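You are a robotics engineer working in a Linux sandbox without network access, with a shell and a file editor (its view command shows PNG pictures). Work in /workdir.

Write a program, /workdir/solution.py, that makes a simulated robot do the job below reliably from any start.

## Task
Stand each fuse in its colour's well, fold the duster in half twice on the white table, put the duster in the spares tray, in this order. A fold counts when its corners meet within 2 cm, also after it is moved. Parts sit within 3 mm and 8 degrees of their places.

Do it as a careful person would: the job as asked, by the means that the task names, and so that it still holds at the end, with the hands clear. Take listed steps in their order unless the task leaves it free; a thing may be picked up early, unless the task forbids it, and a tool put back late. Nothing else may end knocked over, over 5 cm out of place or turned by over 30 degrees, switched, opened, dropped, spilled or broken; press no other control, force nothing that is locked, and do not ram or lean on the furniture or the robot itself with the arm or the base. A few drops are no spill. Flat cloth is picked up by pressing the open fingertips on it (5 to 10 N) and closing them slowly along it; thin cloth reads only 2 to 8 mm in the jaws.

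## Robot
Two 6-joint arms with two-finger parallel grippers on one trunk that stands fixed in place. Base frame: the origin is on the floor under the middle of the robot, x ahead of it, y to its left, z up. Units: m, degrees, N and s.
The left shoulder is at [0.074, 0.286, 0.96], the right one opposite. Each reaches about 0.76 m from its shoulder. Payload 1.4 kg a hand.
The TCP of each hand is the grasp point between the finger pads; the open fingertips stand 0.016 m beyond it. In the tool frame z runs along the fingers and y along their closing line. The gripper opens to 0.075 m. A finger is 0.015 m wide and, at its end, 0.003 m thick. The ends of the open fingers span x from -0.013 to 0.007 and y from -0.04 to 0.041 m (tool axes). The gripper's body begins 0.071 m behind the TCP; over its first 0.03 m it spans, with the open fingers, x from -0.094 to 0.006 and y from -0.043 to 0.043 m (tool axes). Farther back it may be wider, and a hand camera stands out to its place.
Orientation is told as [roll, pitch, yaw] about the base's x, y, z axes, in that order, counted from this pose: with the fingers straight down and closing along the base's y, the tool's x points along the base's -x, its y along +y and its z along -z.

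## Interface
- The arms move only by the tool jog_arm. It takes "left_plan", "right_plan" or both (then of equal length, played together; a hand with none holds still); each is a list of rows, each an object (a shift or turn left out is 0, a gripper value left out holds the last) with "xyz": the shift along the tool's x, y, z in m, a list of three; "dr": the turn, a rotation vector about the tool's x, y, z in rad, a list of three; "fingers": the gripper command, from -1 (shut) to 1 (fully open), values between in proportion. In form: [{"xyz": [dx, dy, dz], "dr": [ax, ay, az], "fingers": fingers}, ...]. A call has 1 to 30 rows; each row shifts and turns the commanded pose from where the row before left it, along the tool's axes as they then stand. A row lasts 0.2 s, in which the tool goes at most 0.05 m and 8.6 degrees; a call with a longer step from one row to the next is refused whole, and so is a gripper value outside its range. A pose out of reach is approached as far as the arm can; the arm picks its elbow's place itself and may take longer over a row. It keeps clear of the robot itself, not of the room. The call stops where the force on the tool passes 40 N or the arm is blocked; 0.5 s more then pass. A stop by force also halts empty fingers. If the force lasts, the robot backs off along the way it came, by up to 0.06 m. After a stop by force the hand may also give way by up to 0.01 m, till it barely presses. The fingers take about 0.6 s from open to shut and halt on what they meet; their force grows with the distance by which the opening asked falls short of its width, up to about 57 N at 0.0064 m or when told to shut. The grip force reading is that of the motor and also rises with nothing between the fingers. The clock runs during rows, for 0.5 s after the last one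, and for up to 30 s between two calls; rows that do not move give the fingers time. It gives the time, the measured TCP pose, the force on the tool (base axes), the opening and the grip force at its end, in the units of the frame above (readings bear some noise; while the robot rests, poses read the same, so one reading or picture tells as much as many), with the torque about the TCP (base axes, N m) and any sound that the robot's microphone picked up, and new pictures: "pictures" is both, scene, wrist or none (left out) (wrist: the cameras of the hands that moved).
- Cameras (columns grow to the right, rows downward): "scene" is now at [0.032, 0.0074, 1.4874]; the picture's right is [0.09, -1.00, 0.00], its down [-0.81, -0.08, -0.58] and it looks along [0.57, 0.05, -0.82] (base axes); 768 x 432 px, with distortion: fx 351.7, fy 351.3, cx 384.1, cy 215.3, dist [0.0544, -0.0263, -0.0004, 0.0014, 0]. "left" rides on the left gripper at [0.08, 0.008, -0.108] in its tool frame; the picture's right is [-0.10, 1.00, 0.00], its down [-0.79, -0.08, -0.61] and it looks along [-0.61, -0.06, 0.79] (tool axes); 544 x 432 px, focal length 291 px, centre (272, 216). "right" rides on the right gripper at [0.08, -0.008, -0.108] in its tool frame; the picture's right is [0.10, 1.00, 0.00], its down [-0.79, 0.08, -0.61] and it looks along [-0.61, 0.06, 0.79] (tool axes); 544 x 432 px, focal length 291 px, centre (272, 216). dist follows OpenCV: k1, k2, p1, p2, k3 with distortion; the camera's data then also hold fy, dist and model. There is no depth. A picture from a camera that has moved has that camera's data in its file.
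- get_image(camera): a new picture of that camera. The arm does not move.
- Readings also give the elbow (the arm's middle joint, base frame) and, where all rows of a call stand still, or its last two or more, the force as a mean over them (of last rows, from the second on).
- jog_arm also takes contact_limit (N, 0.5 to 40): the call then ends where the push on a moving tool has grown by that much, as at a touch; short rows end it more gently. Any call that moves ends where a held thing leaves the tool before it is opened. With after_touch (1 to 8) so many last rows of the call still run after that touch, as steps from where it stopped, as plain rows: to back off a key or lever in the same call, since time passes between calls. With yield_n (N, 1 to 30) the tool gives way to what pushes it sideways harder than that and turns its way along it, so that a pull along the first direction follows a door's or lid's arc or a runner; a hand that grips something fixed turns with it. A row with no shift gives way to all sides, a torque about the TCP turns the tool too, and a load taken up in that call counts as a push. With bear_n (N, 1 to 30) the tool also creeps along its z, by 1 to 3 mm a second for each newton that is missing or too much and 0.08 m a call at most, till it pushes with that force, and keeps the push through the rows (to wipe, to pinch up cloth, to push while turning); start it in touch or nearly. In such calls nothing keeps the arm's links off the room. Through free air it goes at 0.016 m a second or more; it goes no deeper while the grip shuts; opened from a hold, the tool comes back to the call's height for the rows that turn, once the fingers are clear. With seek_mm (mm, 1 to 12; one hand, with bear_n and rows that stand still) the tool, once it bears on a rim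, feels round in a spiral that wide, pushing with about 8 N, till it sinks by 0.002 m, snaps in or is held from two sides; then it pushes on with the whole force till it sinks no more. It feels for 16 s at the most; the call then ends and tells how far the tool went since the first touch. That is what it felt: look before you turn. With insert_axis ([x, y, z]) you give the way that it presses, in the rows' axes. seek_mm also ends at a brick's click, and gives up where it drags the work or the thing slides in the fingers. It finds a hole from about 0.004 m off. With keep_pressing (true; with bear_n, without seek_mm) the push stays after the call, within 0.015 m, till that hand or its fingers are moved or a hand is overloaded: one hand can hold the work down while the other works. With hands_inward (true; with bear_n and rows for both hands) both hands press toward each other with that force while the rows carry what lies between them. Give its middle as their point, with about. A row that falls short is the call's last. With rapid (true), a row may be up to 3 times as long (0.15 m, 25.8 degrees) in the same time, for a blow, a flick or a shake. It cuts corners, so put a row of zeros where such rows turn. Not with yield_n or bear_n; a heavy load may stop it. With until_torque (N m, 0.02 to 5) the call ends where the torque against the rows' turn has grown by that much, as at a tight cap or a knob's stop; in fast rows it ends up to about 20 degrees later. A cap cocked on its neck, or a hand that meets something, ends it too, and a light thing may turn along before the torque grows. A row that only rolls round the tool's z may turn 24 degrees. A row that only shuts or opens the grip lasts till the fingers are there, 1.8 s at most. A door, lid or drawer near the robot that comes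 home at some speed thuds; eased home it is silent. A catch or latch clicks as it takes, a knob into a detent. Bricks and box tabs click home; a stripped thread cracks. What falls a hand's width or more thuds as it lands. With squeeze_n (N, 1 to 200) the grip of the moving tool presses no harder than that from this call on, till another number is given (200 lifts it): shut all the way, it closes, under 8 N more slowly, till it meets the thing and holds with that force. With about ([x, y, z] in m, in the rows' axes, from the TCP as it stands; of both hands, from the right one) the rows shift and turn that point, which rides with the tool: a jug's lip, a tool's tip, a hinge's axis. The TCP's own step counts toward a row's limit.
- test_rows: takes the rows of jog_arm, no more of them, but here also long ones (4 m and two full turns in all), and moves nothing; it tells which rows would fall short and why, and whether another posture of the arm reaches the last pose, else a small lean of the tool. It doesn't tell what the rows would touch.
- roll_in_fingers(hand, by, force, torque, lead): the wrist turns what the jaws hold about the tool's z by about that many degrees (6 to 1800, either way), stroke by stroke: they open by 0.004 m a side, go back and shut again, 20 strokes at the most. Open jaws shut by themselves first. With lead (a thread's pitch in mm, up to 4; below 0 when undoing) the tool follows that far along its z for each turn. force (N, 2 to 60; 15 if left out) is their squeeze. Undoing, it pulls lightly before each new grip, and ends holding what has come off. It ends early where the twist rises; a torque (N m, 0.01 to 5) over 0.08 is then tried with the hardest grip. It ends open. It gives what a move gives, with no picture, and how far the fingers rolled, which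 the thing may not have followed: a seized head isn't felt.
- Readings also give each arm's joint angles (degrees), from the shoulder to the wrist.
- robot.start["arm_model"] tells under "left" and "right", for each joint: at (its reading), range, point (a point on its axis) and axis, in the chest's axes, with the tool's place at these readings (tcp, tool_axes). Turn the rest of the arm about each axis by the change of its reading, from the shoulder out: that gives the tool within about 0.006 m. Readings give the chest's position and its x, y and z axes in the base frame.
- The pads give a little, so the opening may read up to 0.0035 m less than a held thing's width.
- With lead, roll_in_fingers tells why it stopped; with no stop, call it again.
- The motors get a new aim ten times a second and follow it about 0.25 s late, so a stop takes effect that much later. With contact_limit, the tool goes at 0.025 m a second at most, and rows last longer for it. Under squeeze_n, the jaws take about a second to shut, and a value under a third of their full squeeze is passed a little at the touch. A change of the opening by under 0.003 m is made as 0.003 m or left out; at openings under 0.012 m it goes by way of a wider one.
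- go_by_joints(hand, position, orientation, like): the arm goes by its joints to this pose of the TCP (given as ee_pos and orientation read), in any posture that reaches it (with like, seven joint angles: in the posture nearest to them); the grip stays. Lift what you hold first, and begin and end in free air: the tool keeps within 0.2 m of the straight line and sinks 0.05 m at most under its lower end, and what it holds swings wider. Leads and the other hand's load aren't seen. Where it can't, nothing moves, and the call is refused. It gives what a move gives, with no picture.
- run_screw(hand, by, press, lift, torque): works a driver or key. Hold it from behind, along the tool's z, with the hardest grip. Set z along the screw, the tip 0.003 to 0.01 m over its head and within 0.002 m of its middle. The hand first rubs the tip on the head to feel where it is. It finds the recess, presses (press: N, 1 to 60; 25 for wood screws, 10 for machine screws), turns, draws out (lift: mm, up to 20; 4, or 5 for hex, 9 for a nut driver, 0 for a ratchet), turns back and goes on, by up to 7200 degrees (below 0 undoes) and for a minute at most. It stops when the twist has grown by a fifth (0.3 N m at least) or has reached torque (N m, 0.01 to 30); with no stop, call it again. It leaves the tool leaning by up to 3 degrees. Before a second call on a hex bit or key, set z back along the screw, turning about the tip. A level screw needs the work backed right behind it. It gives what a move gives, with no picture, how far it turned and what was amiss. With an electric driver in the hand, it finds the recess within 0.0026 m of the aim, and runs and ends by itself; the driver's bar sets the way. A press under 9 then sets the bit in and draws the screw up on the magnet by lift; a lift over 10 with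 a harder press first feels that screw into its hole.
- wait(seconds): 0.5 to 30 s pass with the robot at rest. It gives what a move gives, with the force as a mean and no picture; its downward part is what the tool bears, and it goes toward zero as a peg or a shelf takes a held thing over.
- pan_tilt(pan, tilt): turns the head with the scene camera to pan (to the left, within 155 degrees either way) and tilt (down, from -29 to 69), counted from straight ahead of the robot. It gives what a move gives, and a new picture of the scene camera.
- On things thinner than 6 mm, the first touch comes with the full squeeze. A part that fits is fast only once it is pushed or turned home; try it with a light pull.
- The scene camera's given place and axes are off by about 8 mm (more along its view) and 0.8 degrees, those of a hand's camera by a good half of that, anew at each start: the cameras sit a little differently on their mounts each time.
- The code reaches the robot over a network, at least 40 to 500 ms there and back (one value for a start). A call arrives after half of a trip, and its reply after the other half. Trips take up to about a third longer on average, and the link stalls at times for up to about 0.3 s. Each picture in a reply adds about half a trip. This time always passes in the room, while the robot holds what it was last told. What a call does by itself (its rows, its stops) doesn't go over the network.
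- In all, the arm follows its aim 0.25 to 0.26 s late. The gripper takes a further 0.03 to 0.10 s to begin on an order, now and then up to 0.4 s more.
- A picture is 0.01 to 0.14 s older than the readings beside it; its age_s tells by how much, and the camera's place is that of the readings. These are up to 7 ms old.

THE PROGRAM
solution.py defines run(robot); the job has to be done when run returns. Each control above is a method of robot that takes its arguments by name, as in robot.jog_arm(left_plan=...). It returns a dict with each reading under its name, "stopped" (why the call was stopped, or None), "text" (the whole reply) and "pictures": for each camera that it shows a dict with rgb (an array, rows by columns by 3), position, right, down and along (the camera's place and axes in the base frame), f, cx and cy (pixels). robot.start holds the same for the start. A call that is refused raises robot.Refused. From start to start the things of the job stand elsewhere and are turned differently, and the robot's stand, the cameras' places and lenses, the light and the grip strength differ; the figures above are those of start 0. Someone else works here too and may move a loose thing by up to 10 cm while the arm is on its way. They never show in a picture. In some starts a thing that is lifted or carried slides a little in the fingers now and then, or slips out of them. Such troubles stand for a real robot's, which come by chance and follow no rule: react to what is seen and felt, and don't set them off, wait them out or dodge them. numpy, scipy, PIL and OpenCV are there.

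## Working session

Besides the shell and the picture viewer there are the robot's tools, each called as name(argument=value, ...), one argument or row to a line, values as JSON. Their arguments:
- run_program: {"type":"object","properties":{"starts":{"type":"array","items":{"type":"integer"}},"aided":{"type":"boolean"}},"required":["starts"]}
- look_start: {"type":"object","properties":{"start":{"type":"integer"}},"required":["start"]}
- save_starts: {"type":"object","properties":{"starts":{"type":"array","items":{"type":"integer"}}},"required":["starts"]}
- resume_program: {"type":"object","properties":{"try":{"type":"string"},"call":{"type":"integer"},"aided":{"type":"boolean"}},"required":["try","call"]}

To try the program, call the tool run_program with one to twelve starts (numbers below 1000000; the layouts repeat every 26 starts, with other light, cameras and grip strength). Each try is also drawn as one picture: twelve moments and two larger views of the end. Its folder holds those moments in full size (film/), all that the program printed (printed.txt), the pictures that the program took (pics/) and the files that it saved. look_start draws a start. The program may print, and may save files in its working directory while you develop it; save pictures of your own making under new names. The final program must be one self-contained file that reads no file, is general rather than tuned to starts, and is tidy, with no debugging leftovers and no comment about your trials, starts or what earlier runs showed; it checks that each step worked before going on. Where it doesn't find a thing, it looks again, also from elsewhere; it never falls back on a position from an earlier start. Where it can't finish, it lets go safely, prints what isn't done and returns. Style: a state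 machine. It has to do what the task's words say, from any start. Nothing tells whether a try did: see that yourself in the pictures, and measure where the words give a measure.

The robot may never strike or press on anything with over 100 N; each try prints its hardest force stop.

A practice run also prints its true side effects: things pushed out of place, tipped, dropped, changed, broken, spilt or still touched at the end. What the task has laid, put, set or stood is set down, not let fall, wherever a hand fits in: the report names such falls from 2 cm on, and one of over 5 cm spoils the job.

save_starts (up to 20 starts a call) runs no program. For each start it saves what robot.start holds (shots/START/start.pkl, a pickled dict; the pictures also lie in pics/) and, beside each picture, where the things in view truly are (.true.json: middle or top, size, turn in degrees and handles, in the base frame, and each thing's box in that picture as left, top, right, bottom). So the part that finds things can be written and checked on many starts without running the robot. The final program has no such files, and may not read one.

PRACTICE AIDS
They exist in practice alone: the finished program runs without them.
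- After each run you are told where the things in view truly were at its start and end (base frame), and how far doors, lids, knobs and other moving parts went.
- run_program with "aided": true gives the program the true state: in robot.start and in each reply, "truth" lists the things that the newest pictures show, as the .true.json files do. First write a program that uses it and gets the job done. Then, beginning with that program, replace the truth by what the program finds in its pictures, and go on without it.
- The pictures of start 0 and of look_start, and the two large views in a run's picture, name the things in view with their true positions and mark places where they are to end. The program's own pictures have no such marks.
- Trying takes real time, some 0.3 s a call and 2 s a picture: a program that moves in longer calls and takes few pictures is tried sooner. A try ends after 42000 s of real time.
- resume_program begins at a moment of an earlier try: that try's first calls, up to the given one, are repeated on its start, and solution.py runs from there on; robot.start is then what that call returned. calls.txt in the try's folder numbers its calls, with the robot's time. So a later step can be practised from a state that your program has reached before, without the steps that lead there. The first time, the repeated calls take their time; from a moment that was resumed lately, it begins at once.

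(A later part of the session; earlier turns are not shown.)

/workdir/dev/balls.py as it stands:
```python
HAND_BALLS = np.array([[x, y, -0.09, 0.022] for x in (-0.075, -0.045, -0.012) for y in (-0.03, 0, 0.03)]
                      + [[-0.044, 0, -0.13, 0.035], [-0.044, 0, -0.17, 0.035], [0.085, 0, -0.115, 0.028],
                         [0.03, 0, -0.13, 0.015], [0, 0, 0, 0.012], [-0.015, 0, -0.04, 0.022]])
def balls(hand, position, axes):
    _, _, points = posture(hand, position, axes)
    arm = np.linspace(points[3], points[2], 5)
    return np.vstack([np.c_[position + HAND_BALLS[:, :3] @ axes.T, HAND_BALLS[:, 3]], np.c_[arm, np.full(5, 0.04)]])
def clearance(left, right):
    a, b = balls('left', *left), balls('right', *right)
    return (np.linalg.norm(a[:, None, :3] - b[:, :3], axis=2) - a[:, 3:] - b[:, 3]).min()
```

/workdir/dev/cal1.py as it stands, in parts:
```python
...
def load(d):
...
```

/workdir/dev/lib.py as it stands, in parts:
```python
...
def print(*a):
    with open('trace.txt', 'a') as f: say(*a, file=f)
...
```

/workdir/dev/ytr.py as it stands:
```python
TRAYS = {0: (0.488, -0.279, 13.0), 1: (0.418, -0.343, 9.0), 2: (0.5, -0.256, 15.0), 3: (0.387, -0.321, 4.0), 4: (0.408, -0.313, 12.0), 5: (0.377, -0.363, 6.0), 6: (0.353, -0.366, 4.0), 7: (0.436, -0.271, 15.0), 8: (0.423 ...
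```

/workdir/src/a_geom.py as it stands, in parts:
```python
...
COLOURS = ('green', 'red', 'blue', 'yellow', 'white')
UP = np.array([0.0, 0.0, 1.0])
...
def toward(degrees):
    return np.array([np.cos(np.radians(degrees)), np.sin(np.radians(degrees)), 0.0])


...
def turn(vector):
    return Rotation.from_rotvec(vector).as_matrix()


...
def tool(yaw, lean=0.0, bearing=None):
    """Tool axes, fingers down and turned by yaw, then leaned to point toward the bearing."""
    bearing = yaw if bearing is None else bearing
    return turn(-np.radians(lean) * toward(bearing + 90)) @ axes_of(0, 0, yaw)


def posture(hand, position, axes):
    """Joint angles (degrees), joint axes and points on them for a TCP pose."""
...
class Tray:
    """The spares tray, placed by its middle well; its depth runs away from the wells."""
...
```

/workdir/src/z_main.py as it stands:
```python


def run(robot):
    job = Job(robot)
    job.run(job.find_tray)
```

View /tmp/a.png

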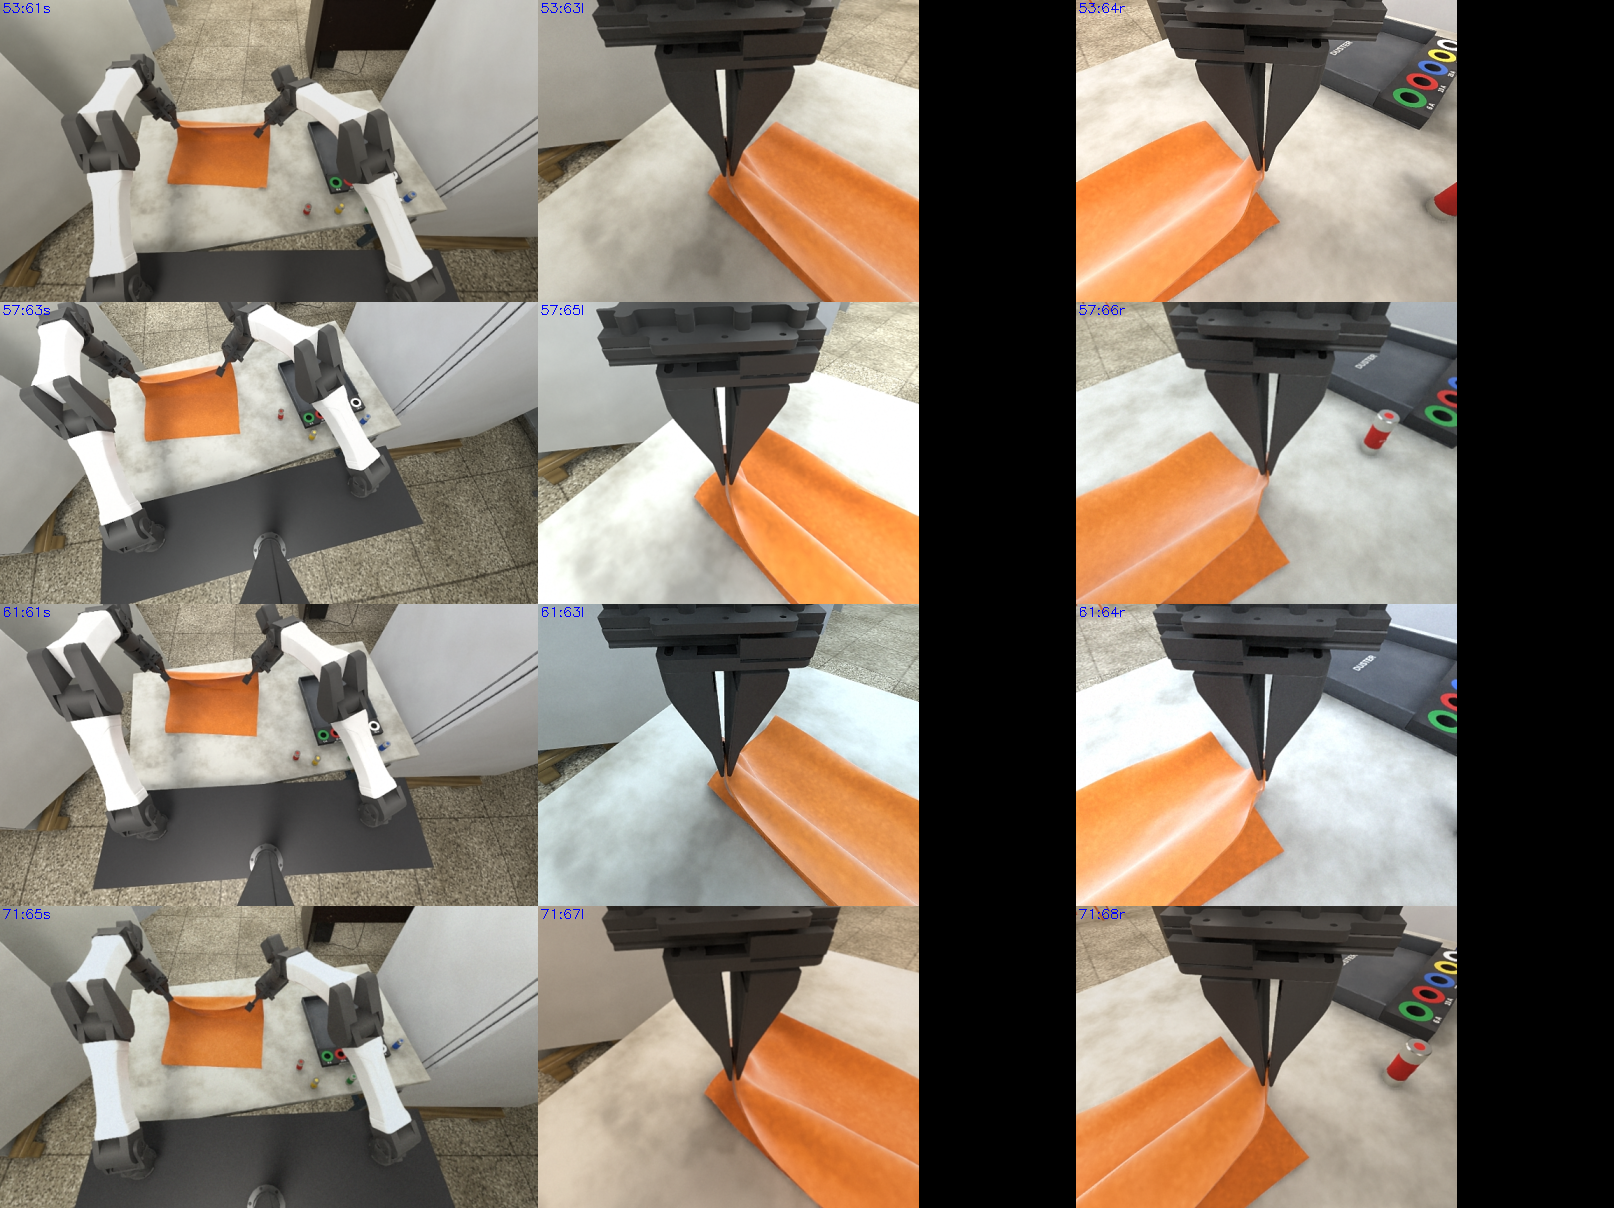

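```bash
cd /workdir
cat > dev/plan2.py <<'E'
import sys
exec(open('/workdir/src/a_geom.py').read()); exec(open('/workdir/dev/balls.py').read())
TIP=np.array([0.002,0,0.016])
def tp(p,a): return p-a@TIP,a
def stance(yaw, lean, tilt): return turn(np.radians(tilt) * np.cross(UP, toward(yaw + 90))) @ tool(yaw, lean)
def stand(hand,pose):
    b=balls(hand,*pose); d=np.c_[np.maximum(b[:,0]-0.175,0),np.maximum(b[:,2]-0.9,0)]
    return (np.linalg.norm(d,axis=1)-b[:,3]).min()
def margin(hand,pose):
    q=posture(hand,*pose)[0]
    return min(110-q[1],q[2]-30,166-q[2],85-abs(q[3]),78-abs(q[4]),114-abs(q[5]))
def low(hand,pose):
    b=balls(hand,*pose)[:13]; return (b[:,2]-b[:,3]).min()-0.74
def apart(a, b): return (np.linalg.norm(a[:, None, :3] - b[:, :3], axis=2) - a[:, 3:] - b[:, 3]).min()
def natural(beta,yaw,lean,theta,phi): return turn(-np.radians(theta)*toward(beta))@stance(beta+yaw,lean,-phi)
if __name__=='__main__':
    for tip,s in (((0.342,-0.01,0.752),(-46,24,-54)),((0.359,0.013,0.752),(-49,16,-60)),((0.377,-0.017,0.752),(-45,24,-60))): print('stand',stand('right',tp(np.array(tip),stance(*s))))
    def ok(h,p): return margin(h,p)>4 and stand(h,p)>0.0 and low(h,p)>0.015
    def evaluate(x,y,beta,yR,lR,yL,lL,drag,sep=0.16,verbose=False):
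        S=np.array([x,y,0.74]); f,l=toward(beta),toward(beta+90); R=S+0.033*(f+l); L=S+sep*f+0.045*l; out=[]
        for h,P,yy,ll in (('right',R,yR,lR),('left',L,yL,lL)):
            for back,phi,z in ((0.028,3,0),(0.028,3,0.04),(0,15,0)):
                if not ok(h,tp(P-back*toward(beta+yy+90)+z*UP,natural(beta,yy,ll,0,phi))): return None
        Ls=[balls('left',*tp(L-b*toward(beta+yL+90)+z*UP,natural(beta,yL,lL,0,p))) for b,p,z in ((0.028,3,0),(0.028,3,0.03),(0,15,0))]
        c=[(min(apart(balls('right',*p),b) for b in Ls),phi) for phi in range(10,71,10) for p in [tp(R+0.012*UP,natural(beta,yR,lR,10,phi))] if ok('right',p)]
        if not c: return None
        out.append(max(c))
        for s,z,th in ((0,0.06,40),(-drag,0.16,85),(0.05-drag,0.14,115),(0.13-drag,0.09,140),(0.19-drag,0.035,155)):
            opts=[]
            for h,P,yy,ll in (('left',L,yL,lL),('right',R,yR,lR)):
                opts.append([(th-phi,balls(h,*p)) for phi in range(th-50,th+41,10) for p in [tp(P+s*l+z*UP,natural(beta,yy,ll,th,phi))] if ok(h,p) and (th<150 or th-phi>=10)])
            if not all(opts): return None
            out.append(max((apart(a[1],b[1]),a[0],b[0]) for a in opts[0] for b in opts[1]))
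        return min(o[0] for o in out),[(round(1e3*o[0]),*o[1:]) for o in out]
    res=[]
    for a in itertools.product((0.33,0.36,0.39),(0.0,0.04,0.08),(-10,0,10,20),(-45,-25),(12,24,34),(-15,0,15),(0,10),(0.07,)):
        r=evaluate(*a)
        if r: res.append((r[0],a,r[1]))
    res.sort(reverse=True); print(len(res))
    seen=collections.Counter()
    for r in res:
        k=r[1][3:6]; seen[k]+=1
        if seen[k]<=2: print(round(1e3*r[0]),r[1],r[2])
E
time python dev/plan2.py
```

```text
stand -0.03167169443311269
stand -0.022791439607496432
stand -0.018120181482313556
170
48 (0.33, 0.08, 10, -45, 34, 15, 0, 0.07) [(48, 40), (70, 10, -10), (125, 40, -20), (126, 50, 10), (125, 50, 20), (123, 50, 10)]
44 (0.33, 0.08, 20, -45, 12, 0, 0, 0.07) [(44, 60), (57, 50, 0), (114, 50, -40), (113, 50, -40), (104, 50, -40), (45, 50, 10)]
44 (0.33, 0.04, 20, -45, 12, 0, 0, 0.07) [(44, 60), (57, 50, 0), (114, 50, -40), (113, 50, -40), (104, 50, -40), (45, 50, 10)]
43 (0.33, 0.08, 10, -45, 24, 15, 0, 0.07) [(43, 50), (84, 50, -20), (124, 40, -20), (124, 50, 0), (122, 50, 0), (107, 50, 10)]
41 (0.33, 0.08, 20, -45, 12, 15, 0, 0.07) [(42, 60), (41, 50, 0), (122, 40, -30), (121, 50, -20), (116, 50, -30), (80, 50, 10)]
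41 (0.33, 0.04, 20, -45, 12, 15, 0, 0.07) [(42, 60), (41, 50, 0), (122, 40, -30), (121, 50, -20), (116, 50, -30), (80, 50, 10)]
40 (0.33, 0.08, 0, -45, 24, -15, 0, 0.07) [(43, 50), (119, 50, -30), (101, 50, -40), (88, 50, -40), (81, 50, -40), (40, 50, 10)]
40 (0.36, 0.08, 20, -45, 24, -15, 0, 0.07) [(61, 60), (121, 50, -40), (101, 50, -40), (88, 50, -40), (81, 50, -40), (40, 50, 10)]
39 (0.33, 0.04, 20, -45, 34, 15, 0, 0.07) [(39, 30), (52, 0, 20), (126, 30, -20), (126, 50, 10), (125, 50, 20), (123, 50, 10)]
37 (0.33, 0.08, 10, -45, 24, 0, 0, 0.07) [(37, 50), (96, 50, -20), (116, 50, -40), (115, 50, -40), (113, 50, -40), (71, 50, 10)]
36 (0.36, 0.08, 20, -45, 24, 15, 10, 0.07) [(36, 60), (85, 30, -40), (114, 30, -40), (120, 50, -30), (116, 50, -30), (85, 50, 10)]
36 (0.36, 0.08, 20, -45, 24, 0, 10, 0.07) [(36, 60), (89, 50, -40), (94, 50, -40), (94, 50, -40), (92, 50, -40), (52, 50, 10)]
34 (0.33, 0.08, 10, -45, 34, 0, 0, 0.07) [(34, 40), (82, 50, -10), (115, 50, -30), (117, 50, -40), (115, 50, -40), (92, 50, 10)]
33 (0.36, 0.08, 20, -25, 34, -15, 0, 0.07) [(38, 50), (121, 50, -40), (100, 50, -40), (87, 50, -40), (81, 50, -40), (33, 50, 10)]
32 (0.33, 0.08, 10, -45, 34, -15, 0, 0.07) [(32, 40), (97, 50, -10), (100, 50, -30), (89, 50, -40), (83, 50, -40), (59, 50, 10)]
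32 (0.33, 0.04, 10, -45, 34, -15, 0, 0.07) [(32, 40), (97, 50, -10), (100, 50, -30), (89, 50, -40), (83, 50, -40), (59, 50, 10)]
24 (0.36, 0.04, 0, -25, 34, -15, 10, 0.07) [(27, 50), (102, 50, -40), (79, 50, -40), (65, 50, -40), (58, 50, -40), (24, 50, 10)]
21 (0.33, 0.04, 20, -45, 34, 0, 0, 0.07) [(21, 30), (35, -10, 20), (115, 50, -30), (117, 50, -40), (115, 50, -40), (92, 50, 10)]
21 (0.36, 0.08, 20, -25, 24, 0, 10, 0.07) [(21, 60), (89, 50, -40), (91, 50, -40), (91, 50, -40), (91, 50, -40), (27, 50, 10)]
21 (0.36, 0.04, 20, -25, 24, 0, 10, 0.07) [(21, 60), (89, 50, -40), (91, 50, -40), (91, 50, -40), (91, 50, -40), (27, 50, 10)]
18 (0.33, 0.08, 20, -45, 12, -15, 0, 0.07) [(53, 60), (76, 50, 0), (100, 50, -40), (86, 50, -40), (78, 50, -40), (18, 50, 10)]
18 (0.33, 0.04, 20, -45, 12, -15, 0, 0.07) [(53, 60), (76, 50, 0), (100, 50, -40), (86, 50, -40), (78, 50, -40), (18, 50, 10)]
17 (0.36, 0.08, 20, -25, 24, -15, 0, 0.07) [(48, 60), (120, 50, -40), (99, 50, -40), (86, 50, -40), (80, 50, -40), (17, 50, 10)]
17 (0.33, 0.04, 10, -25, 24, -15, 0, 0.07) [(48, 60), (120, 50, -40), (99, 50, -40), (86, 50, -40), (80, 50, -40), (17, 50, 10)]
17 (0.36, 0.04, 20, -25, 34, 15, 10, 0.07) [(17, 50), (83, 50, -40), (112, 40, -40), (120, 50, -40), (118, 50, -30), (75, 50, 10)]
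17 (0.36, 0.08, 20, -25, 34, 15, 10, 0.07) [(17, 50), (83, 50, -40), (112, 40, -40), (120, 50, -40), (118, 50, -30), (75, 50, 10)]
14 (0.36, 0.08, 10, -25, 34, 0, 10, 0.07) [(14, 50), (89, 50, -40), (92, 50, -40), (93, 50, -40), (92, 50, -40), (44, 50, 10)]
14 (0.36, 0.08, 20, -25, 34, 0, 10, 0.07) [(14, 50), (89, 50, -40), (92, 50, -40), (93, 50, -40), (92, 50, -40), (44, 50, 10)]
11 (0.33, 0.04, 10, -25, 24, 15, 10, 0.07) [(11, 60), (82, 50, -40), (110, 40, -40), (117, 50, -40), (115, 50, -40), (55, 50, 10)]
11 (0.36, 0.04, 20, -25, 24, 15, 10, 0.07) [(11, 60), (82, 50, -40), (110, 40, -40), (117, 50, -40), (115, 50, -40), (55, 50, 10)]
10 (0.33, 0.0, 10, -25, 12, 0, 10, 0.07) [(10, 60), (89, 50, -40), (90, 50, -40), (90, 50, -40), (89, 50, -40), (10, 50, 10)]
3 (0.33, 0.0, 10, -25, 12, -15, 10, 0.07) [(32, 60), (102, 50, -40), (79, 50, -40), (64, 50, -40), (56, 50, -40), (3, 50, 10)]
3 (0.36, 0.0, 20, -25, 12, -15, 10, 0.07) [(32, 60), (102, 50, -40), (79, 50, -40), (64, 50, -40), (56, 50, -40), (3, 50, 10)]
real	0m22.479s
user	0m21.846s
sys	0m0.147s
```

```bash
cd /workdir && cat dev/ytr.py | cut -c1-200; python - <<'E'
exec(open('src/a_geom.py').read()); exec(open('dev/ytr.py').read())
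for s,(x,y,a) in sorted(TRAYS.items()):
    t=Tray([x,y,0.7622],a,COLOURS)
    print(s,np.round([x,y,a],2).tolist(),end=' | ')
import pickle; d=pickle.load(open('dev/trays.pkl','rb')); print(type(d), list(d.items())[:1] if isinstance(d,dict) else d[:1])
import json
print()
for s in range(26):
    T=json.load(open(f'shots/{s}/pics/000_scene.true.json')); T=T if isinstance(T,list) else T.get('things',T)
    t=[k for k in T if k['name']=='white table'][0]; c=np.array(t['top']); a=t.get('turned',t.get('turn_deg',t.get('yaw')))
    if a is None: print(t); break
    a+=90; f,l=toward(a),toward(a+90); e=c-0.295*f
    print(s,round(a),[round(e[0]-(yy-e[1])*np.tan(np.radians(a)),2) for yy in (0.05,0.42)],'left',round((c+0.53*l-0.2*f)[1],2),end=' | ')
E
sed -i 's/stand(h,p)>0.0 /stand(h,p)>-0.018 /; s/(0.33,0.36,0.39),(0.0,0.04,0.08),(-10,0,10,20),(-45,-25),(12,24,34),(-15,0,15),(0,10)/(0.33,0.35,0.37),(0.02,0.05,0.08),(0,5,10,15),(-45,),(12,24),(-10,0,15),(0,8)/; s/k=r\[1\]\[3:6\]/k=r[1][2:6]/' dev/plan2.py; python dev/plan2.py | tail -n +4 | cut -c1-150 | head -36
```

```text
TRAYS = {0: (0.488, -0.279, 13.0), 1: (0.418, -0.343, 9.0), 2: (0.5, -0.256, 15.0), 3: (0.387, -0.321, 4.0), 4: (0.408, -0.313, 12.0), 5: (0.377, -0.363, 6.0), 6: (0.353, -0.366, 4.0), 7: (0.436, -0.2
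0 [0.49, -0.28, 13.0] | 1 [0.42, -0.34, 9.0] | 2 [0.5, -0.26, 15.0] | 3 [0.39, -0.32, 4.0] | 4 [0.41, -0.31, 12.0] | 5 [0.38, -0.36, 6.0] | 6 [0.35, -0.37, 4.0] | 7 [0.44, -0.27, 15.0] | 8 [0.42, -0.21, 16.0] | 9 [0.38, -0.34, 8.0] | 10 [0.42, -0.3, 15.0] | 11 [0.44, -0.32, 14.0] | 12 [0.39, -0.28, 10.0] | 13 [0.45, -0.32, 15.0] | 14 [0.42, -0.33, 11.0] | 15 [0.42, -0.3, 15.0] | 16 [0.42, -0.29, 15.0] | 17 [0.44, -0.32, 14.0] | 18 [0.4, -0.29, 11.0] | 19 [0.4, -0.34, 7.0] | 20 [0.42, -0.31, 12.0] | 21 [0.36, -0.35, 5.0] | 22 [0.46, -0.26, 17.0] | 23 [0.52, -0.28, 9.0] | 24 [0.45, -0.29, 14.0] | 25 [0.39, -0.32, 8.0] | <class 'dict'> [(0, (array([ 0.48804953, -0.27854227,  0.7622    ]), 13.0))]

0 13 [np.float64(0.28), np.float64(0.19)] left 0.52 | 1 9 [np.float64(0.22), np.float64(0.16)] left 0.47 | 2 15 [np.float64(0.28), np.float64(0.18)] left 0.54 | 3 4 [np.float64(0.23), np.float64(0.2)] left 0.5 | 4 12 [np.float64(0.19), np.float64(0.12)] left 0.49 | 5 6 [np.float64(0.2), np.float64(0.16)] left 0.46 | 6 4 [np.float64(0.19), np.float64(0.17)] left 0.46 | 7 15 [np.float64(0.21), np.float64(0.11)] left 0.52 | 8 16 [np.float64(0.21), np.float64(0.1)] left 0.58 | 9 8 [np.float64(0.19), np.float64(0.14)] left 0.47 | 10 15 [np.float64(0.19), np.float64(0.09)] left 0.5 | 11 14 [np.float64(0.21), np.float64(0.12)] left 0.47 | 12 10 [np.float64(0.2), np.float64(0.13)] left 0.53 | 13 15 [np.float64(0.21), np.float64(0.11)] left 0.47 | 14 11 [np.float64(0.21), np.float64(0.14)] left 0.48 | 15 15 [np.float64(0.19), np.float64(0.09)] left 0.49 | 16 15 [np.float64(0.2), np.float64(0.1)] left 0.5 | 17 14 [np.float64(0.21), np.float64(0.12)] left 0.48 | 18 11 [np.float64(0.19), np.float64(0.12)] left 0.52 | 19 7 [np.float64(0.22), np.float64(0.17)] left 0.47 | 20 12 [np.float64(0.21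), np.float64(0.13)] left 0.5 | 21 5 [np.float64(0.19), np.float64(0.16)] left 0.47 | 22 17 [np.float64(0.23), np.float64(0.12)] left 0.53 | 23 9 [np.float64(0.34), np.float64(0.28)] left 0.53 | 24 14 [np.float64(0.22), np.float64(0.13)] left 0.5 | 25 8 [np.float64(0.2), np.float64(0.15)] left 0.49 | 102
58 (0.33, 0.08, 15, -45, 24, 15, 0, 0.07) [(58, 60), (110, 30, -40), (124, 30, -20), (124, 50, 0), (122, 50, 0), (107, 50, 10)]
58 (0.33, 0.05, 15, -45, 24, 15, 0, 0.07) [(58, 60), (110, 30, -40), (124, 30, -20), (124, 50, 0), (122, 50, 0), (107, 50, 10)]
58 (0.33, 0.08, 10, -45, 24, 15, 0, 0.07) [(58, 60), (110, 30, -40), (124, 40, -20), (124, 50, 0), (122, 50, 0), (107, 50, 10)]
55 (0.33, 0.08, 5, -45, 24, 0, 0, 0.07) [(55, 60), (111, 50, -40), (116, 50, -40), (115, 50, -40), (113, 50, -40), (71, 50, 10)]
55 (0.33, 0.05, 15, -45, 24, 0, 0, 0.07) [(55, 60), (111, 50, -40), (116, 50, -40), (115, 50, -40), (113, 50, -40), (71, 50, 10)]
55 (0.33, 0.08, 15, -45, 24, 0, 0, 0.07) [(55, 60), (111, 50, -40), (116, 50, -40), (115, 50, -40), (113, 50, -40), (71, 50, 10)]
55 (0.33, 0.08, 10, -45, 24, 0, 0, 0.07) [(55, 60), (111, 50, -40), (116, 50, -40), (115, 50, -40), (113, 50, -40), (71, 50, 10)]
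50 (0.33, 0.08, 10, -45, 24, -10, 0, 0.07) [(59, 60), (118, 50, -40), (106, 50, -40), (97, 50, -40), (92, 50, -40), (50, 50, 10)]
50 (0.33, 0.05, 10, -45, 24, -10, 0, 0.07) [(59, 60), (118, 50, -40), (106, 50, -40), (97, 50, -40), (92, 50, -40), (50, 50, 10)]
50 (0.35, 0.08, 15, -45, 24, -10, 0, 0.07) [(59, 60), (118, 50, -40), (106, 50, -40), (97, 50, -40), (92, 50, -40), (50, 50, 10)]
50 (0.33, 0.08, 0, -45, 24, -10, 0, 0.07) [(59, 60), (118, 50, -40), (106, 50, -40), (97, 50, -40), (92, 50, -40), (50, 50, 10)]
50 (0.33, 0.08, 15, -45, 24, -10, 0, 0.07) [(59, 60), (118, 50, -40), (106, 50, -40), (97, 50, -40), (92, 50, -40), (50, 50, 10)]
50 (0.33, 0.08, 5, -45, 24, -10, 0, 0.07) [(59, 60), (118, 50, -40), (106, 50, -40), (97, 50, -40), (92, 50, -40), (50, 50, 10)]
44 (0.33, 0.05, 15, -45, 12, 0, 0, 0.07) [(44, 60), (111, 50, -40), (114, 50, -40), (113, 50, -40), (104, 50, -40), (45, 50, 10)]
42 (0.33, 0.05, 15, -45, 12, 15, 0, 0.07) [(42, 60), (107, 40, -40), (122, 40, -30), (121, 50, -20), (116, 50, -30), (80, 50, 10)]
41 (0.33, 0.08, 5, -45, 24, 15, 8, 0.07) [(41, 60), (90, 30, -40), (118, 30, -40), (121, 50, -20), (118, 50, -20), (89, 50, 10)]
41 (0.33, 0.05, 5, -45, 24, 15, 8, 0.07) [(41, 60), (90, 30, -40), (118, 30, -40), (121, 50, -20), (118, 50, -20), (89, 50, 10)]
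41 (0.35, 0.08, 10, -45, 24, 15, 8, 0.07) [(41, 60), (90, 30, -40), (118, 30, -40), (121, 50, -20), (118, 50, -20), (89, 50, 10)]
41 (0.33, 0.08, 0, -45, 24, 15, 8, 0.07) [(41, 60), (90, 30, -40), (118, 40, -40), (121, 50, -20), (118, 50, -20), (77, 40, 10)]
39 (0.37, 0.08, 10, -45, 24, 0, 8, 0.07) [(39, 60), (93, 50, -40), (98, 50, -40), (98, 50, -40), (96, 50, -40), (55, 50, 10)]
39 (0.35, 0.08, 5, -45, 24, 0, 8, 0.07) [(39, 60), (93, 50, -40), (98, 50, -40), (98, 50, -40), (96, 50, -40), (55, 50, 10)]
39 (0.35, 0.08, 0, -45, 24, 0, 8, 0.07) [(39, 60), (93, 50, -40), (98, 50, -40), (98, 50, -40), (96, 50, -40), (55, 50, 10)]
39 (0.33, 0.08, 0, -45, 24, 0, 8, 0.07) [(39, 60), (93, 50, -40), (98, 50, -40), (98, 50, -40), (96, 50, -40), (55, 50, 10)]
37 (0.35, 0.08, 0, -45, 24, -10, 8, 0.07) [(43, 60), (101, 50, -40), (88, 50, -40), (80, 50, -40), (74, 50, -40), (37, 50, 10)]
37 (0.35, 0.08, 5, -45, 24, -10, 8, 0.07) [(43, 60), (101, 50, -40), (88, 50, -40), (80, 50, -40), (74, 50, -40), (37, 50, 10)]
29 (0.35, 0.05, 15, -45, 12, 0, 8, 0.07) [(29, 60), (93, 50, -40), (97, 50, -40), (96, 50, -40), (92, 50, -40), (31, 50, 10)]
29 (0.35, 0.05, 10, -45, 12, 0, 8, 0.07) [(29, 60), (93, 50, -40), (97, 50, -40), (96, 50, -40), (92, 50, -40), (31, 50, 10)]
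29 (0.33, 0.05, 10, -45, 12, 0, 8, 0.07) [(29, 60), (93, 50, -40), (97, 50, -40), (96, 50, -40), (92, 50, -40), (31, 50, 10)]
29 (0.33, 0.02, 5, -45, 12, 0, 8, 0.07) [(29, 60), (93, 50, -40), (97, 50, -40), (96, 50, -40), (92, 50, -40), (31, 50, 10)]
29 (0.33, 0.05, 5, -45, 12, 0, 8, 0.07) [(29, 60), (93, 50, -40), (97, 50, -40), (96, 50, -40), (92, 50, -40), (31, 50, 10)]
25 (0.33, 0.05, 10, -45, 12, -10, 0, 0.07) [(49, 60), (118, 50, -40), (104, 50, -40), (95, 50, -40), (89, 50, -40), (25, 50, 10)]
25 (0.33, 0.05, 15, -45, 12, -10, 0, 0.07) [(49, 60), (118, 50, -40), (104, 50, -40), (95, 50, -40), (89, 50, -40), (25, 50, 10)]
24 (0.33, 0.05, 5, -45, 12, 15, 8, 0.07) [(24, 60), (87, 50, -40), (116, 40, -40), (118, 50, -30), (111, 50, -40), (63, 50, 10)]
24 (0.33, 0.05, 15, -45, 12, 15, 8, 0.07) [(24, 60), (87, 50, -40), (116, 40, -40), (118, 50, -30), (111, 50, -40), (63, 50, 10)]
24 (0.33, 0.05, 10, -45, 12, 15, 8, 0.07) [(24, 60), (87, 50, -40), (116, 40, -40), (118, 50, -30), (111, 50, -40), (63, 50, 10)]
```

```bash
cd /workdir && cat src/e_job.py src/f_cloth_job.py dev/build.py dev/wrap.py
```

```text
# ------------------------------------------------------------------------------------- the job

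PARKED = {'left': np.array([0.27, 0.46, 0.96]), 'right': np.array([0.27, -0.48, 0.96])}
# Views of the wells for calibrating: yaw, lean to the left, distance, slant.
RING_VIEWS = {'right': ((0, 0, 0.28, 17), (55, 0, 0.24, 17), (95, 0, 0.25, 17), (-55, 0, 0.24, 17),
                        (0, 16, 0.24, 17), (0, -16, 0.24, 17)),
              'left': ((-60, 0, 0.42, 24), (-110, 0, 0.34, 24), (-70, 0, 0.30, 20), (-15, 0, 0.34, 24))}
FUSE_OPENING = 0.042


def fuse_hold(fuse, axes):
    """The TCP for gripping a standing fuse: as deep as its well lets the fingers go."""
    return fuse.top - 0.017 * UP - axes @ [-0.004, 0.0, -0.001]


class Job:
    """The state machine. Each state is a method that does a step and returns the next state."""

    def __init__(self, robot):
        self.rig, self.tries = Rig(robot), collections.Counter()
        self.tray = None
        self.loose, self.seated = {}, set()
        self.fuse = self.grasp = self.held = None
        self.to_do = ['stand the fuses in their wells', 'fold the duster twice',
                      'put the duster in the tray']

    def run(self, state):
        while state:
            try:
                state = state()
            except (Trouble, self.rig.robot.Refused) as trouble:
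                print('Stopped:', trouble)
                state = None if state == self.give_up else self.give_up
        print('Not done: ' + '; '.join(self.to_do) if self.to_do else 'The job is done.')

    def attempt(self, what, limit):
        self.tries[what] += 1
        if self.tries[what] > limit:
            raise Trouble(f'could not {what}')
        return self.tries[what]

    def level(self, height):
        return self.tray.table + height

    def park(self, hands=HANDS):
        away = {hand: (PARKED[hand], tool(0)) for hand in hands
                if np.linalg.norm(self.rig.pose(hand)[0] - PARKED[hand]) > 0.03}
        if away:
            self.rig.travel(away, self.level(0.14) if self.tray else PARKED['left'][2] - 0.02)

    def give_up(self):
        """Set down what the hands hold, let go and draw back."""
        for hand in HANDS:
            if self.tray and 0.001 < self.rig.opening(hand) < 0.025:
                position, axes = self.rig.pose(hand)
                self.rig.move({hand: [(at_level(position, self.level(0.02)), axes)]}, contact_limit=4)
            self.rig.grip([hand], FUSE_OPENING)
        self.park()

    # -------------------------------------------------------------------------- calibration

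    def find_tray(self):
        attempt = self.attempt('find the tray', 6)
        self.tray = None
        self.park()
        self.rig.grip(HANDS, FULL_OPENING)
        if attempt > 1:
            pan, tilt = self.rig.robot.start['head pan, tilt']
            self.rig.robot.pan_tilt(pan=pan + (-12, 6, -25)[attempt % 3],
                                    tilt=min(tilt + (4, -6)[attempt % 2], 68))
        view = self.rig.picture('scene')
        self.tray = tray_from_rings(view, find_rings(view))
        return self.calibrate if self.tray else self.find_tray

    def calibrate(self):
        rig, shots, tips, whole = self.rig, [], {}, None
        scene = rig.picture('scene')
        for hand in ('right', 'left'):
            for yaw, lean, distance, slant in RING_VIEWS[hand]:
                pose = viewpoint(hand, self.tray.origin, tool(yaw, lean, 90), distance,
                                 self.level(0.13), slant)
                if pose:
                    rig.travel({hand: pose}, self.level(0.13))
                    view = rig.picture(hand)
                    rings = find_rings(view, self.tray)
                    shots.append((hand, view, *rig.reading(hand), rings))
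                    if len(rings) == len(COLOURS):
                        whole = whole or tray_from_rings(view, rings)
            self.park([hand])
            view, (position, axes) = rig.picture(hand), rig.reading(hand)
            ground = np.max([view.rgb] + [shot[1].rgb for shot in shots if shot[0] == hand], 0)
            pixels = fingertip_pixels(ground, view.project(position + OPEN_APEXES @ axes.T))
            if pixels is not None:
                tips[hand] = view, position, axes, pixels
        if whole is None or len(tips) < 2:
            return self.find_tray
        models, head_errors, tray, misfit = calibrate(
            [shot for shot in shots if shot[4]], tips, (scene, find_rings(scene, whole)), whole)
        note('calibrated', misfit, [len(shot[4]) for shot in shots], tray.origin, tray.yaw)
        if misfit > 2:
            return self.find_tray
        rig.models, rig.head_errors, self.tray = models, head_errors, tray
        return self.survey_fuses

    # -------------------------------------------------------------------------------- fuses

    def seat(self, colour):
        """A fuse as it stands in its well."""
        well = self.tray.well(colour)
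        return Fuse(colour, at_level(well, self.level(WELL_FLOOR + FUSE_LENGTH / 2)), UP, well[2])

    def is_seated(self, view, colour):
        seat = self.seat(colour)
        seen = seat.fitted(view, 0.003 * np.eye(3)[:2], reaches=(3, 2))
        hole = view.sample(self.tray.well(colour) + circle(0.5 * WELL_RADIUS, 8)[0])
        if colour_name(hole):
            note('seated?', colour, colour_name(hole), seen.support(view), gap(seen.middle, seat.middle))
        return (colour_name(hole) == colour and seen.support(view) > 0.2
                and gap(seen.middle, seat.middle) < 0.005)

    def note_fuses(self, view, middle, half):
        """Take note of the loose fuses that stand round about a place; tells their colours."""
        found = {}
        for support, fuse in standing_fuses(view, at_level(middle, self.level(FUSE_LENGTH)), half):
            if (support > 0.38 and fuse.colour not in self.seated
                    and self.tray.clearance(fuse.middle) > 0.004):
                found.setdefault(fuse.colour, fuse)
        self.loose.update(found)
        return set(found)

    def survey_fuses(self):
        """See from the head which fuses are in their wells and where the others are."""
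        self.park()
        view = self.rig.look('scene')
        self.tray = locate_tray(view, self.tray) or self.tray
        self.seated = {colour for colour in COLOURS if self.is_seated(view, colour)}
        self.loose = {}
        if len(self.seated) == len(COLOURS):
            self.to_do.remove('stand the fuses in their wells')
            return self.survey_duster
        self.note_fuses(view, self.tray.point(0, 0.05), 0.36)
        note('survey', self.seated, {c: f.middle for c, f in self.loose.items()})
        return self.choose_fuse if len(self.loose) + len(self.seated) == len(COLOURS) \
            else self.search_fuses

    def search_fuses(self):
        """Look for the fuses that the head doesn't see with the right hand's camera."""
        self.attempt('find all the fuses', 12)
        for depth, left in ((-0.1, 0.0), (-0.1, -0.14), (-0.1, 0.16), (0.05, 0.22), (0.05, -0.16)):
            target = self.tray.point(depth, left)
            poses = [viewpoint('right', target, tool(yaw), 0.28, self.level(0.13), 20)
                     for yaw in (0, 45, -45, 80)]
            if any(poses) and len(self.loose) + len(self.seated) < len(COLOURS):
                self.rig.travel({'right': next(filter(None, poses))}, self.level(0.13))
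                view = self.rig.look('right')
                self.seated |= {colour for colour in COLOURS if self.is_seated(view, colour)}
                self.note_fuses(view, target, 0.25)
        return self.choose_fuse if self.loose else self.survey_fuses

    def obstacles(self, colour):
        """The middles of the fuses other than this one."""
        others = [fuse for c, fuse in self.loose.items() if c != colour]
        return np.array([fuse.middle for fuse in others + [self.seat(c) for c in self.seated]]
                        ).reshape(-1, 3)

    def plan_grasp(self, fuse):
        """The cost, and the tool axes for picking a fuse up and for standing it in its well."""
        others = self.obstacles(fuse.colour)

        def cost(fuse, yaw, lean, opening):
            axes = tool(yaw, lean)
            position, top = fuse_hold(fuse, axes), fuse.top
            if not (reachable('right', position, axes) and reachable('right', position + 0.06 * UP, axes)):
                return np.inf
            ahead, aside = (others - top) @ toward(yaw), np.abs((others - top) @ toward(yaw + 90))
            room = np.hypot(np.maximum(np.abs(ahead - 0.008) - 0.02, 0),
                            np.maximum(aside - opening / 2 - 0.012, 0)) - FUSE_RADIUS
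            return 6000 * max(0, 0.012 - room.min(initial=1)) + 0.1 * abs(yaw - 10)

        best = np.inf, None, None
        for lean in range(0, 37, 4):
            picks = {yaw: cost(fuse, yaw, lean, FUSE_OPENING) for yaw in range(-90, 121, 10)}
            puts = {yaw: cost(self.seat(fuse.colour), yaw, lean, 0.034) + 0.2 * abs(yaw - self.tray.yaw)
                    for yaw in range(-60, 91, 10)}
            pick, put = min(picks, key=picks.get), min(puts, key=puts.get)
            if picks[pick] + puts[put] + lean < best[0]:
                best = picks[pick] + puts[put] + lean, tool(pick, lean), tool(put, lean)
        return best

    def choose_fuse(self):
        costs = {colour: self.plan_grasp(fuse)[0] + 200 * self.tray.clearance(fuse.middle)
                 + 40 * self.tries[f'pick up the {colour} fuse'] for colour, fuse in self.loose.items()}
        self.fuse = self.loose[min(costs, key=costs.get)]
        return self.approach_fuse

    def approach_fuse(self):
        """Hover over the fuse and see it from close by, till it is where the hand goes down."""
        rig, colour = self.rig, self.fuse.colour
        self.attempt(f'pick up the {colour} fuse', 10)
        cost, *self.grasp = self.plan_grasp(self.fuse)
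        if cost == np.inf:
            raise Trouble(f'the {colour} fuse is out of reach')
        hover = fuse_hold(self.fuse, self.grasp[0]) + 0.06 * UP, self.grasp[0]
        rig.travel({'right': hover}, self.level(0.11), opening=FUSE_OPENING)
        view = rig.look('right')
        if colour not in self.note_fuses(view, self.fuse.middle, 0.13):
            return self.survey_fuses
        moved, self.fuse = gap(self.fuse.middle, self.loose[colour].middle), self.loose[colour]
        note('fuse', colour, self.fuse.middle, 'moved', moved)
        return self.approach_fuse if moved > 0.012 else self.grasp_fuse

    def grasp_fuse(self):
        rig, axes = self.rig, self.grasp[0]
        position = fuse_hold(self.fuse, axes)
        rig.arrive({'right': (position + 0.04 * UP, axes)})
        if rig.move({'right': [(position, axes)]}, step=0.01, onward=True, contact_limit=8):
            rig.jog({'right': [{'fingers': fingers(2 * FUSE_RADIUS + 0.005)}, {'fingers': -1}]})
            if self.holds_fuse():
                position, axes = rig.pose('right')
                note('grasped', (self.fuse.top - position) @ axes, rig.opening('right'))
                self.held = Fuse(self.fuse.colour, (self.fuse.middle - position) @ axes * [1, 0, 1],
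                                 axes[2] * [1, 0, 1])
                return self.carry_fuse
        return self.withdraw

    def holds_fuse(self):
        return (abs(self.rig.opening('right') - 2 * FUSE_RADIUS + 0.001) < 0.004
                and self.rig.reply['right_gripper_force'] > 20)

    def withdraw(self):
        """Open the fingers and rise straight up, clear of the fuses."""
        self.rig.grip(['right'], 0.034 if self.rig.opening('right') < 0.03 else FUSE_OPENING)
        position, axes = self.rig.pose('right')
        self.rig.move({'right': [(at_level(position, max(position[2] + 0.05, self.level(0.1))), axes)]},
                      step=0.015)
        return self.survey_fuses

    def in_hand(self):
        """The held fuse, in the base frame."""
        position, axes = self.rig.pose('right')
        return Fuse(self.held.colour, position + axes @ self.held.middle, axes @ self.held.axis)

    def upright_at(self, foot, axes):
        """The pose, near these axes, that holds the fuse upright with its foot at a point."""
        axes = turn(np.cross(axes @ self.held.axis, UP)) @ axes
        return foot - axes @ self.held.foot, axes

    def carry_fuse(self):
        """Take the fuse to its well: low where the way is free, else over the other fuses."""
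        start, well = self.fuse.foot, self.tray.well(self.fuse.colour)
        others = self.obstacles(self.fuse.colour)

        def free(way):
            points = np.concatenate([np.linspace(a, b, 20) for a, b in zip(way, way[1:])])
            return np.linalg.norm(flat(points[:, None] - others), axis=2).min(initial=1) > 0.038

        ways = [[start, well]] + [[start, well - depth * toward(self.tray.yaw), well]
                                  for depth in (0.05, 0.09, -0.05)]
        way = next(filter(free, ways), None)
        points = np.concatenate([np.linspace(a, b, 2 + int(gap(a, b) / 0.012))[1:]
                                 for a, b in itertools.pairwise([start] + (way or ways[0]))])
        depth, _ = self.tray.local(points)
        ground = np.where(depth > 0.01, TRAY_HEIGHT, WELL_TOP)
        ground = np.clip(ground + 0.02 - self.tray.clearance(points), 0, ground) if way else FUSE_LENGTH + 0.004
        points[:, 2] = self.level(ground + 0.012)
        rotation = turn_between(*self.grasp)
        route = [within_reach('right', *self.upright_at(point, turn(share * rotation) @ self.grasp[0]))
                 for point, share in zip(points, np.linspace(0, 1, len(points)))]
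        route.append(self.upright_at(well + 0.012 * UP, self.grasp[1]))
        self.rig.move({'right': route}, step=0.02)
        return self.aim_fuse if self.holds_fuse() else self.withdraw

    def aim_fuse(self):
        """See how the fuse sits in the fingers, and where its well is."""
        self.attempt(f'get the {self.fuse.colour} fuse into its well', 8)
        view, expected = self.rig.look('right'), self.in_hand()
        position, axes = self.rig.pose('right')
        seen = held_fuse(view, expected, axes)
        note('in hand', seen.support(view), (seen.foot - expected.foot) @ axes,
             np.degrees(np.cross(expected.axis, seen.axis)) @ axes)
        if seen.support(view) > 0.3:
            self.held = Fuse(seen.colour, (seen.middle - position) @ axes, seen.axis @ axes)
        tray = locate_tray(view, self.tray)
        if tray is None:
            self.rig.shift('right', 0.06 * UP)
            tray = locate_tray(self.rig.look('scene'), self.tray)
            if tray is None:
                return self.aim_fuse
        moved, self.tray = gap(tray.well(seen.colour), self.tray.well(seen.colour)), tray
        note('tray moved', moved)
        if moved < 0.012:
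            return self.insert_fuse
        self.fuse = self.in_hand()
        self.grasp[0] = self.rig.pose('right')[1]
        return self.carry_fuse

    def insert_fuse(self):
        rig, colour = self.rig, self.fuse.colour
        well = self.tray.well(colour)
        floor = at_level(well, self.level(WELL_FLOOR))
        rig.arrive({'right': self.upright_at(well + 0.004 * UP, self.grasp[1])}, 0.0007, 4)
        rig.move({'right': [self.upright_at(floor - 0.003 * UP, self.grasp[1])]}, step=0.006, onward=True)
        note('  lowered', 1e3 * (self.in_hand().foot - floor), rig.reply['right_wrist_force'])
        if not self.holds_fuse():
            return self.withdraw
        if 0.003 < self.in_hand().foot[2] - floor[2] < 0.013:
            rig.move({'right': [self.upright_at(floor - 0.016 * UP, self.grasp[1])]}, step=0.006,
                     onward=True)
            note('  pushed', 1e3 * (self.in_hand().foot - floor), rig.reply['right_wrist_force'])
        if self.in_hand().foot[2] > floor[2] + 0.008:
            rig.move({'right': [self.upright_at(well + 0.012 * UP, self.grasp[1])]}, step=0.012,
                     onward=True)
            return self.aim_fuse
        rig.move({'right': [rig.pose('right')]}, step=0.006, onward=True)
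        return self.withdraw


    # ------------------------------------------------------------------------------- duster

    def survey_duster(self):
        return None
"""build.py [final] | [resume=RUN:CALL] [start=state] [stop=state] [extra=file]"""
import sys,glob,re,ast,pickle
opt=dict((a.split('=',1)+[''])[:2] for a in sys.argv[1:])
parts=[open(f).read() for f in sorted(glob.glob('/workdir/src/[a-y]_*.py'))]
src=''.join(parts)
if 'final' in opt:
    src+=open('/workdir/src/z_main.py').read()
    drop=set()
    for n in ast.walk(ast.parse(src)):
        if isinstance(n,ast.Expr) and isinstance(n.value,ast.Call) and getattr(n.value.func,'id','')=='note': drop|=set(range(n.lineno,n.end_lineno+1))
    src=''.join(l for i,l in enumerate(src.splitlines(True),1) if i not in drop)
else:
    if 'extra' in opt: src+=''.join('\n'+open('/workdir/dev/'+f+'.py').read() for f in opt['extra'].split(','))
    blobs={}
    for item in filter(None,opt.get('resume','').split(',')):
        r,c=item.split(':'); d=(glob.glob(f'/workdir/runs/{r}') or glob.glob(f'/workdir/runs/{r}*'))[0]
        rows=[l.split() for l in open(d+'/states.txt')]
        row=[x for x in rows if (x[0]==c or x[1]==c)][-1 if c.isdigit() else 0]; call=int(row[0])
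        L=pickle.load(open(d+'/log.pkl','rb')); call=max([k for k in L if k<=call and 'clock' in L[k][2]] or [call]); key=L[call][2]['clock'] if call in L else float(row[3])
        blobs[key]=(call,row[2]); print('resume',d[9:],'call',call,row[1])
    src+=open('/workdir/dev/wrap.py').read()+f"\nRESUME={blobs!r}\nSTART_STATE={opt.get('start')!r}\nSTOP_STATE={opt.get('stop')!r}\nVARIANT={opt.get('v')!r}\n"
compile(src,'solution.py','exec'); open('/workdir/solution.py','w').write(src); print(len(src.splitlines()),'lines')


# ---- development wrapper
import pickle, base64, time, zlib, traceback
np.set_printoptions(precision=4, suppress=True, linewidth=200)
def _fmt(a):
    if isinstance(a, (float, np.floating)): return '%.4g' % a
    if isinstance(a, np.ndarray): return '[' + ' '.join(_fmt(x) if a.ndim > 1 else '%g' % round(float(x), 4) for x in a) + ']'
    if isinstance(a, dict): return '{' + ', '.join(f'{k}: {_fmt(v)}' for k, v in a.items()) + '}'
    if isinstance(a, (list, tuple)): return '(' + ', '.join(_fmt(v) for v in a) + ')'
    return str(a)
def note(*a):
    with open('trace.txt', 'a') as f: f.write(' '.join(_fmt(x) for x in a) + '\n')
TRUTH = {}
class Spy:
    def __init__(s, robot, n=0):
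        s._r, s.n, s.start, s.Refused, s.log, s.rig = robot, n, robot.start, robot.Refused, {}, None
        for t in robot.start.get('truth') or []: TRUTH[t['name']] = t
    def __getattr__(s, name):
        def call(**kw):
            s.n += 1
            r = getattr(s._r, name)(**kw)
            for c, p in (r.get('pictures') or {}).items(): cv2.imwrite(f'p{s.n:03d}{c[0]}.png', p['rgb'][:, :, ::-1]); note(f'  #{s.n} pic {c}')
            for t in r.get('truth') or []: TRUTH[t['name']] = t
            s.log[s.n] = (name, kw, {k: ({c: {a: b for a, b in p.items() if a != 'rgb'} for c, p in v.items()} if k == 'pictures' else v) for k, v in r.items()})
            extra = [l[:170] for l in r['text'].split('\n') if l and not any(l.startswith(k) for k in ('clock', 'left_', 'right_', 'chest', 'head', 'left joints', 'right joints'))]
            if name == 'jog_arm' and extra: note(f'  #{s.n} !', *extra)
            return r
        return call
def run(robot):
    call, blob = RESUME[min(RESUME, key=lambda t: abs(t - robot.start['clock']))] if RESUME else (0, '')
    spy = Spy(robot, call); job = Job(spy); state = 'find_tray'
    if RESUME:
        state, saved, rig = _load(blob)
        job.__dict__.update(saved); job.rig.__dict__.update(rig)
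    state = START_STATE or state
    def traced(f):
        def g():
            note(f"#{spy.n} t={job.rig.reply['clock']:.0f} {f.__name__}")
            with open('states.txt', 'a') as out: out.write(f'{spy.n} {f.__name__} ' + _dump((f.__name__, {k: v for k, v in job.__dict__.items() if k != 'rig' and not callable(v)}, {k: v for k, v in job.rig.__dict__.items() if k not in ('robot', 'reply')})) + f" {job.rig.reply['clock']}\n")
            if f.__name__ == STOP_STATE: return None
            nxt = f()
            return nxt and traced(nxt)
        return g
    try: job.run(traced(getattr(job, state)))
    except Exception as e: note(traceback.format_exc()); print('CRASH', repr(e)[:200])
    finally: pickle.dump(spy.log, open('log.pkl', 'wb'))
import io
class _P(pickle.Pickler):
    def persistent_id(s, o):
        return o.__name__ if isinstance(o, type) and globals().get(o.__name__) is o and o.__module__ == Job.__module__ else None
    def reducer_override(s, o):
        return NotImplemented
class _U(pickle.Unpickler):
    def persistent_load(s, name): return globals()[name]
def _dump(x):
    b = io.BytesIO(); _P(b, 2).dump(x); return base64.b64encode(zlib.compress(b.getvalue())).decode()
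def _load(text): return _U(io.BytesIO(zlib.decompress(base64.b64decode(text)))).load()
```

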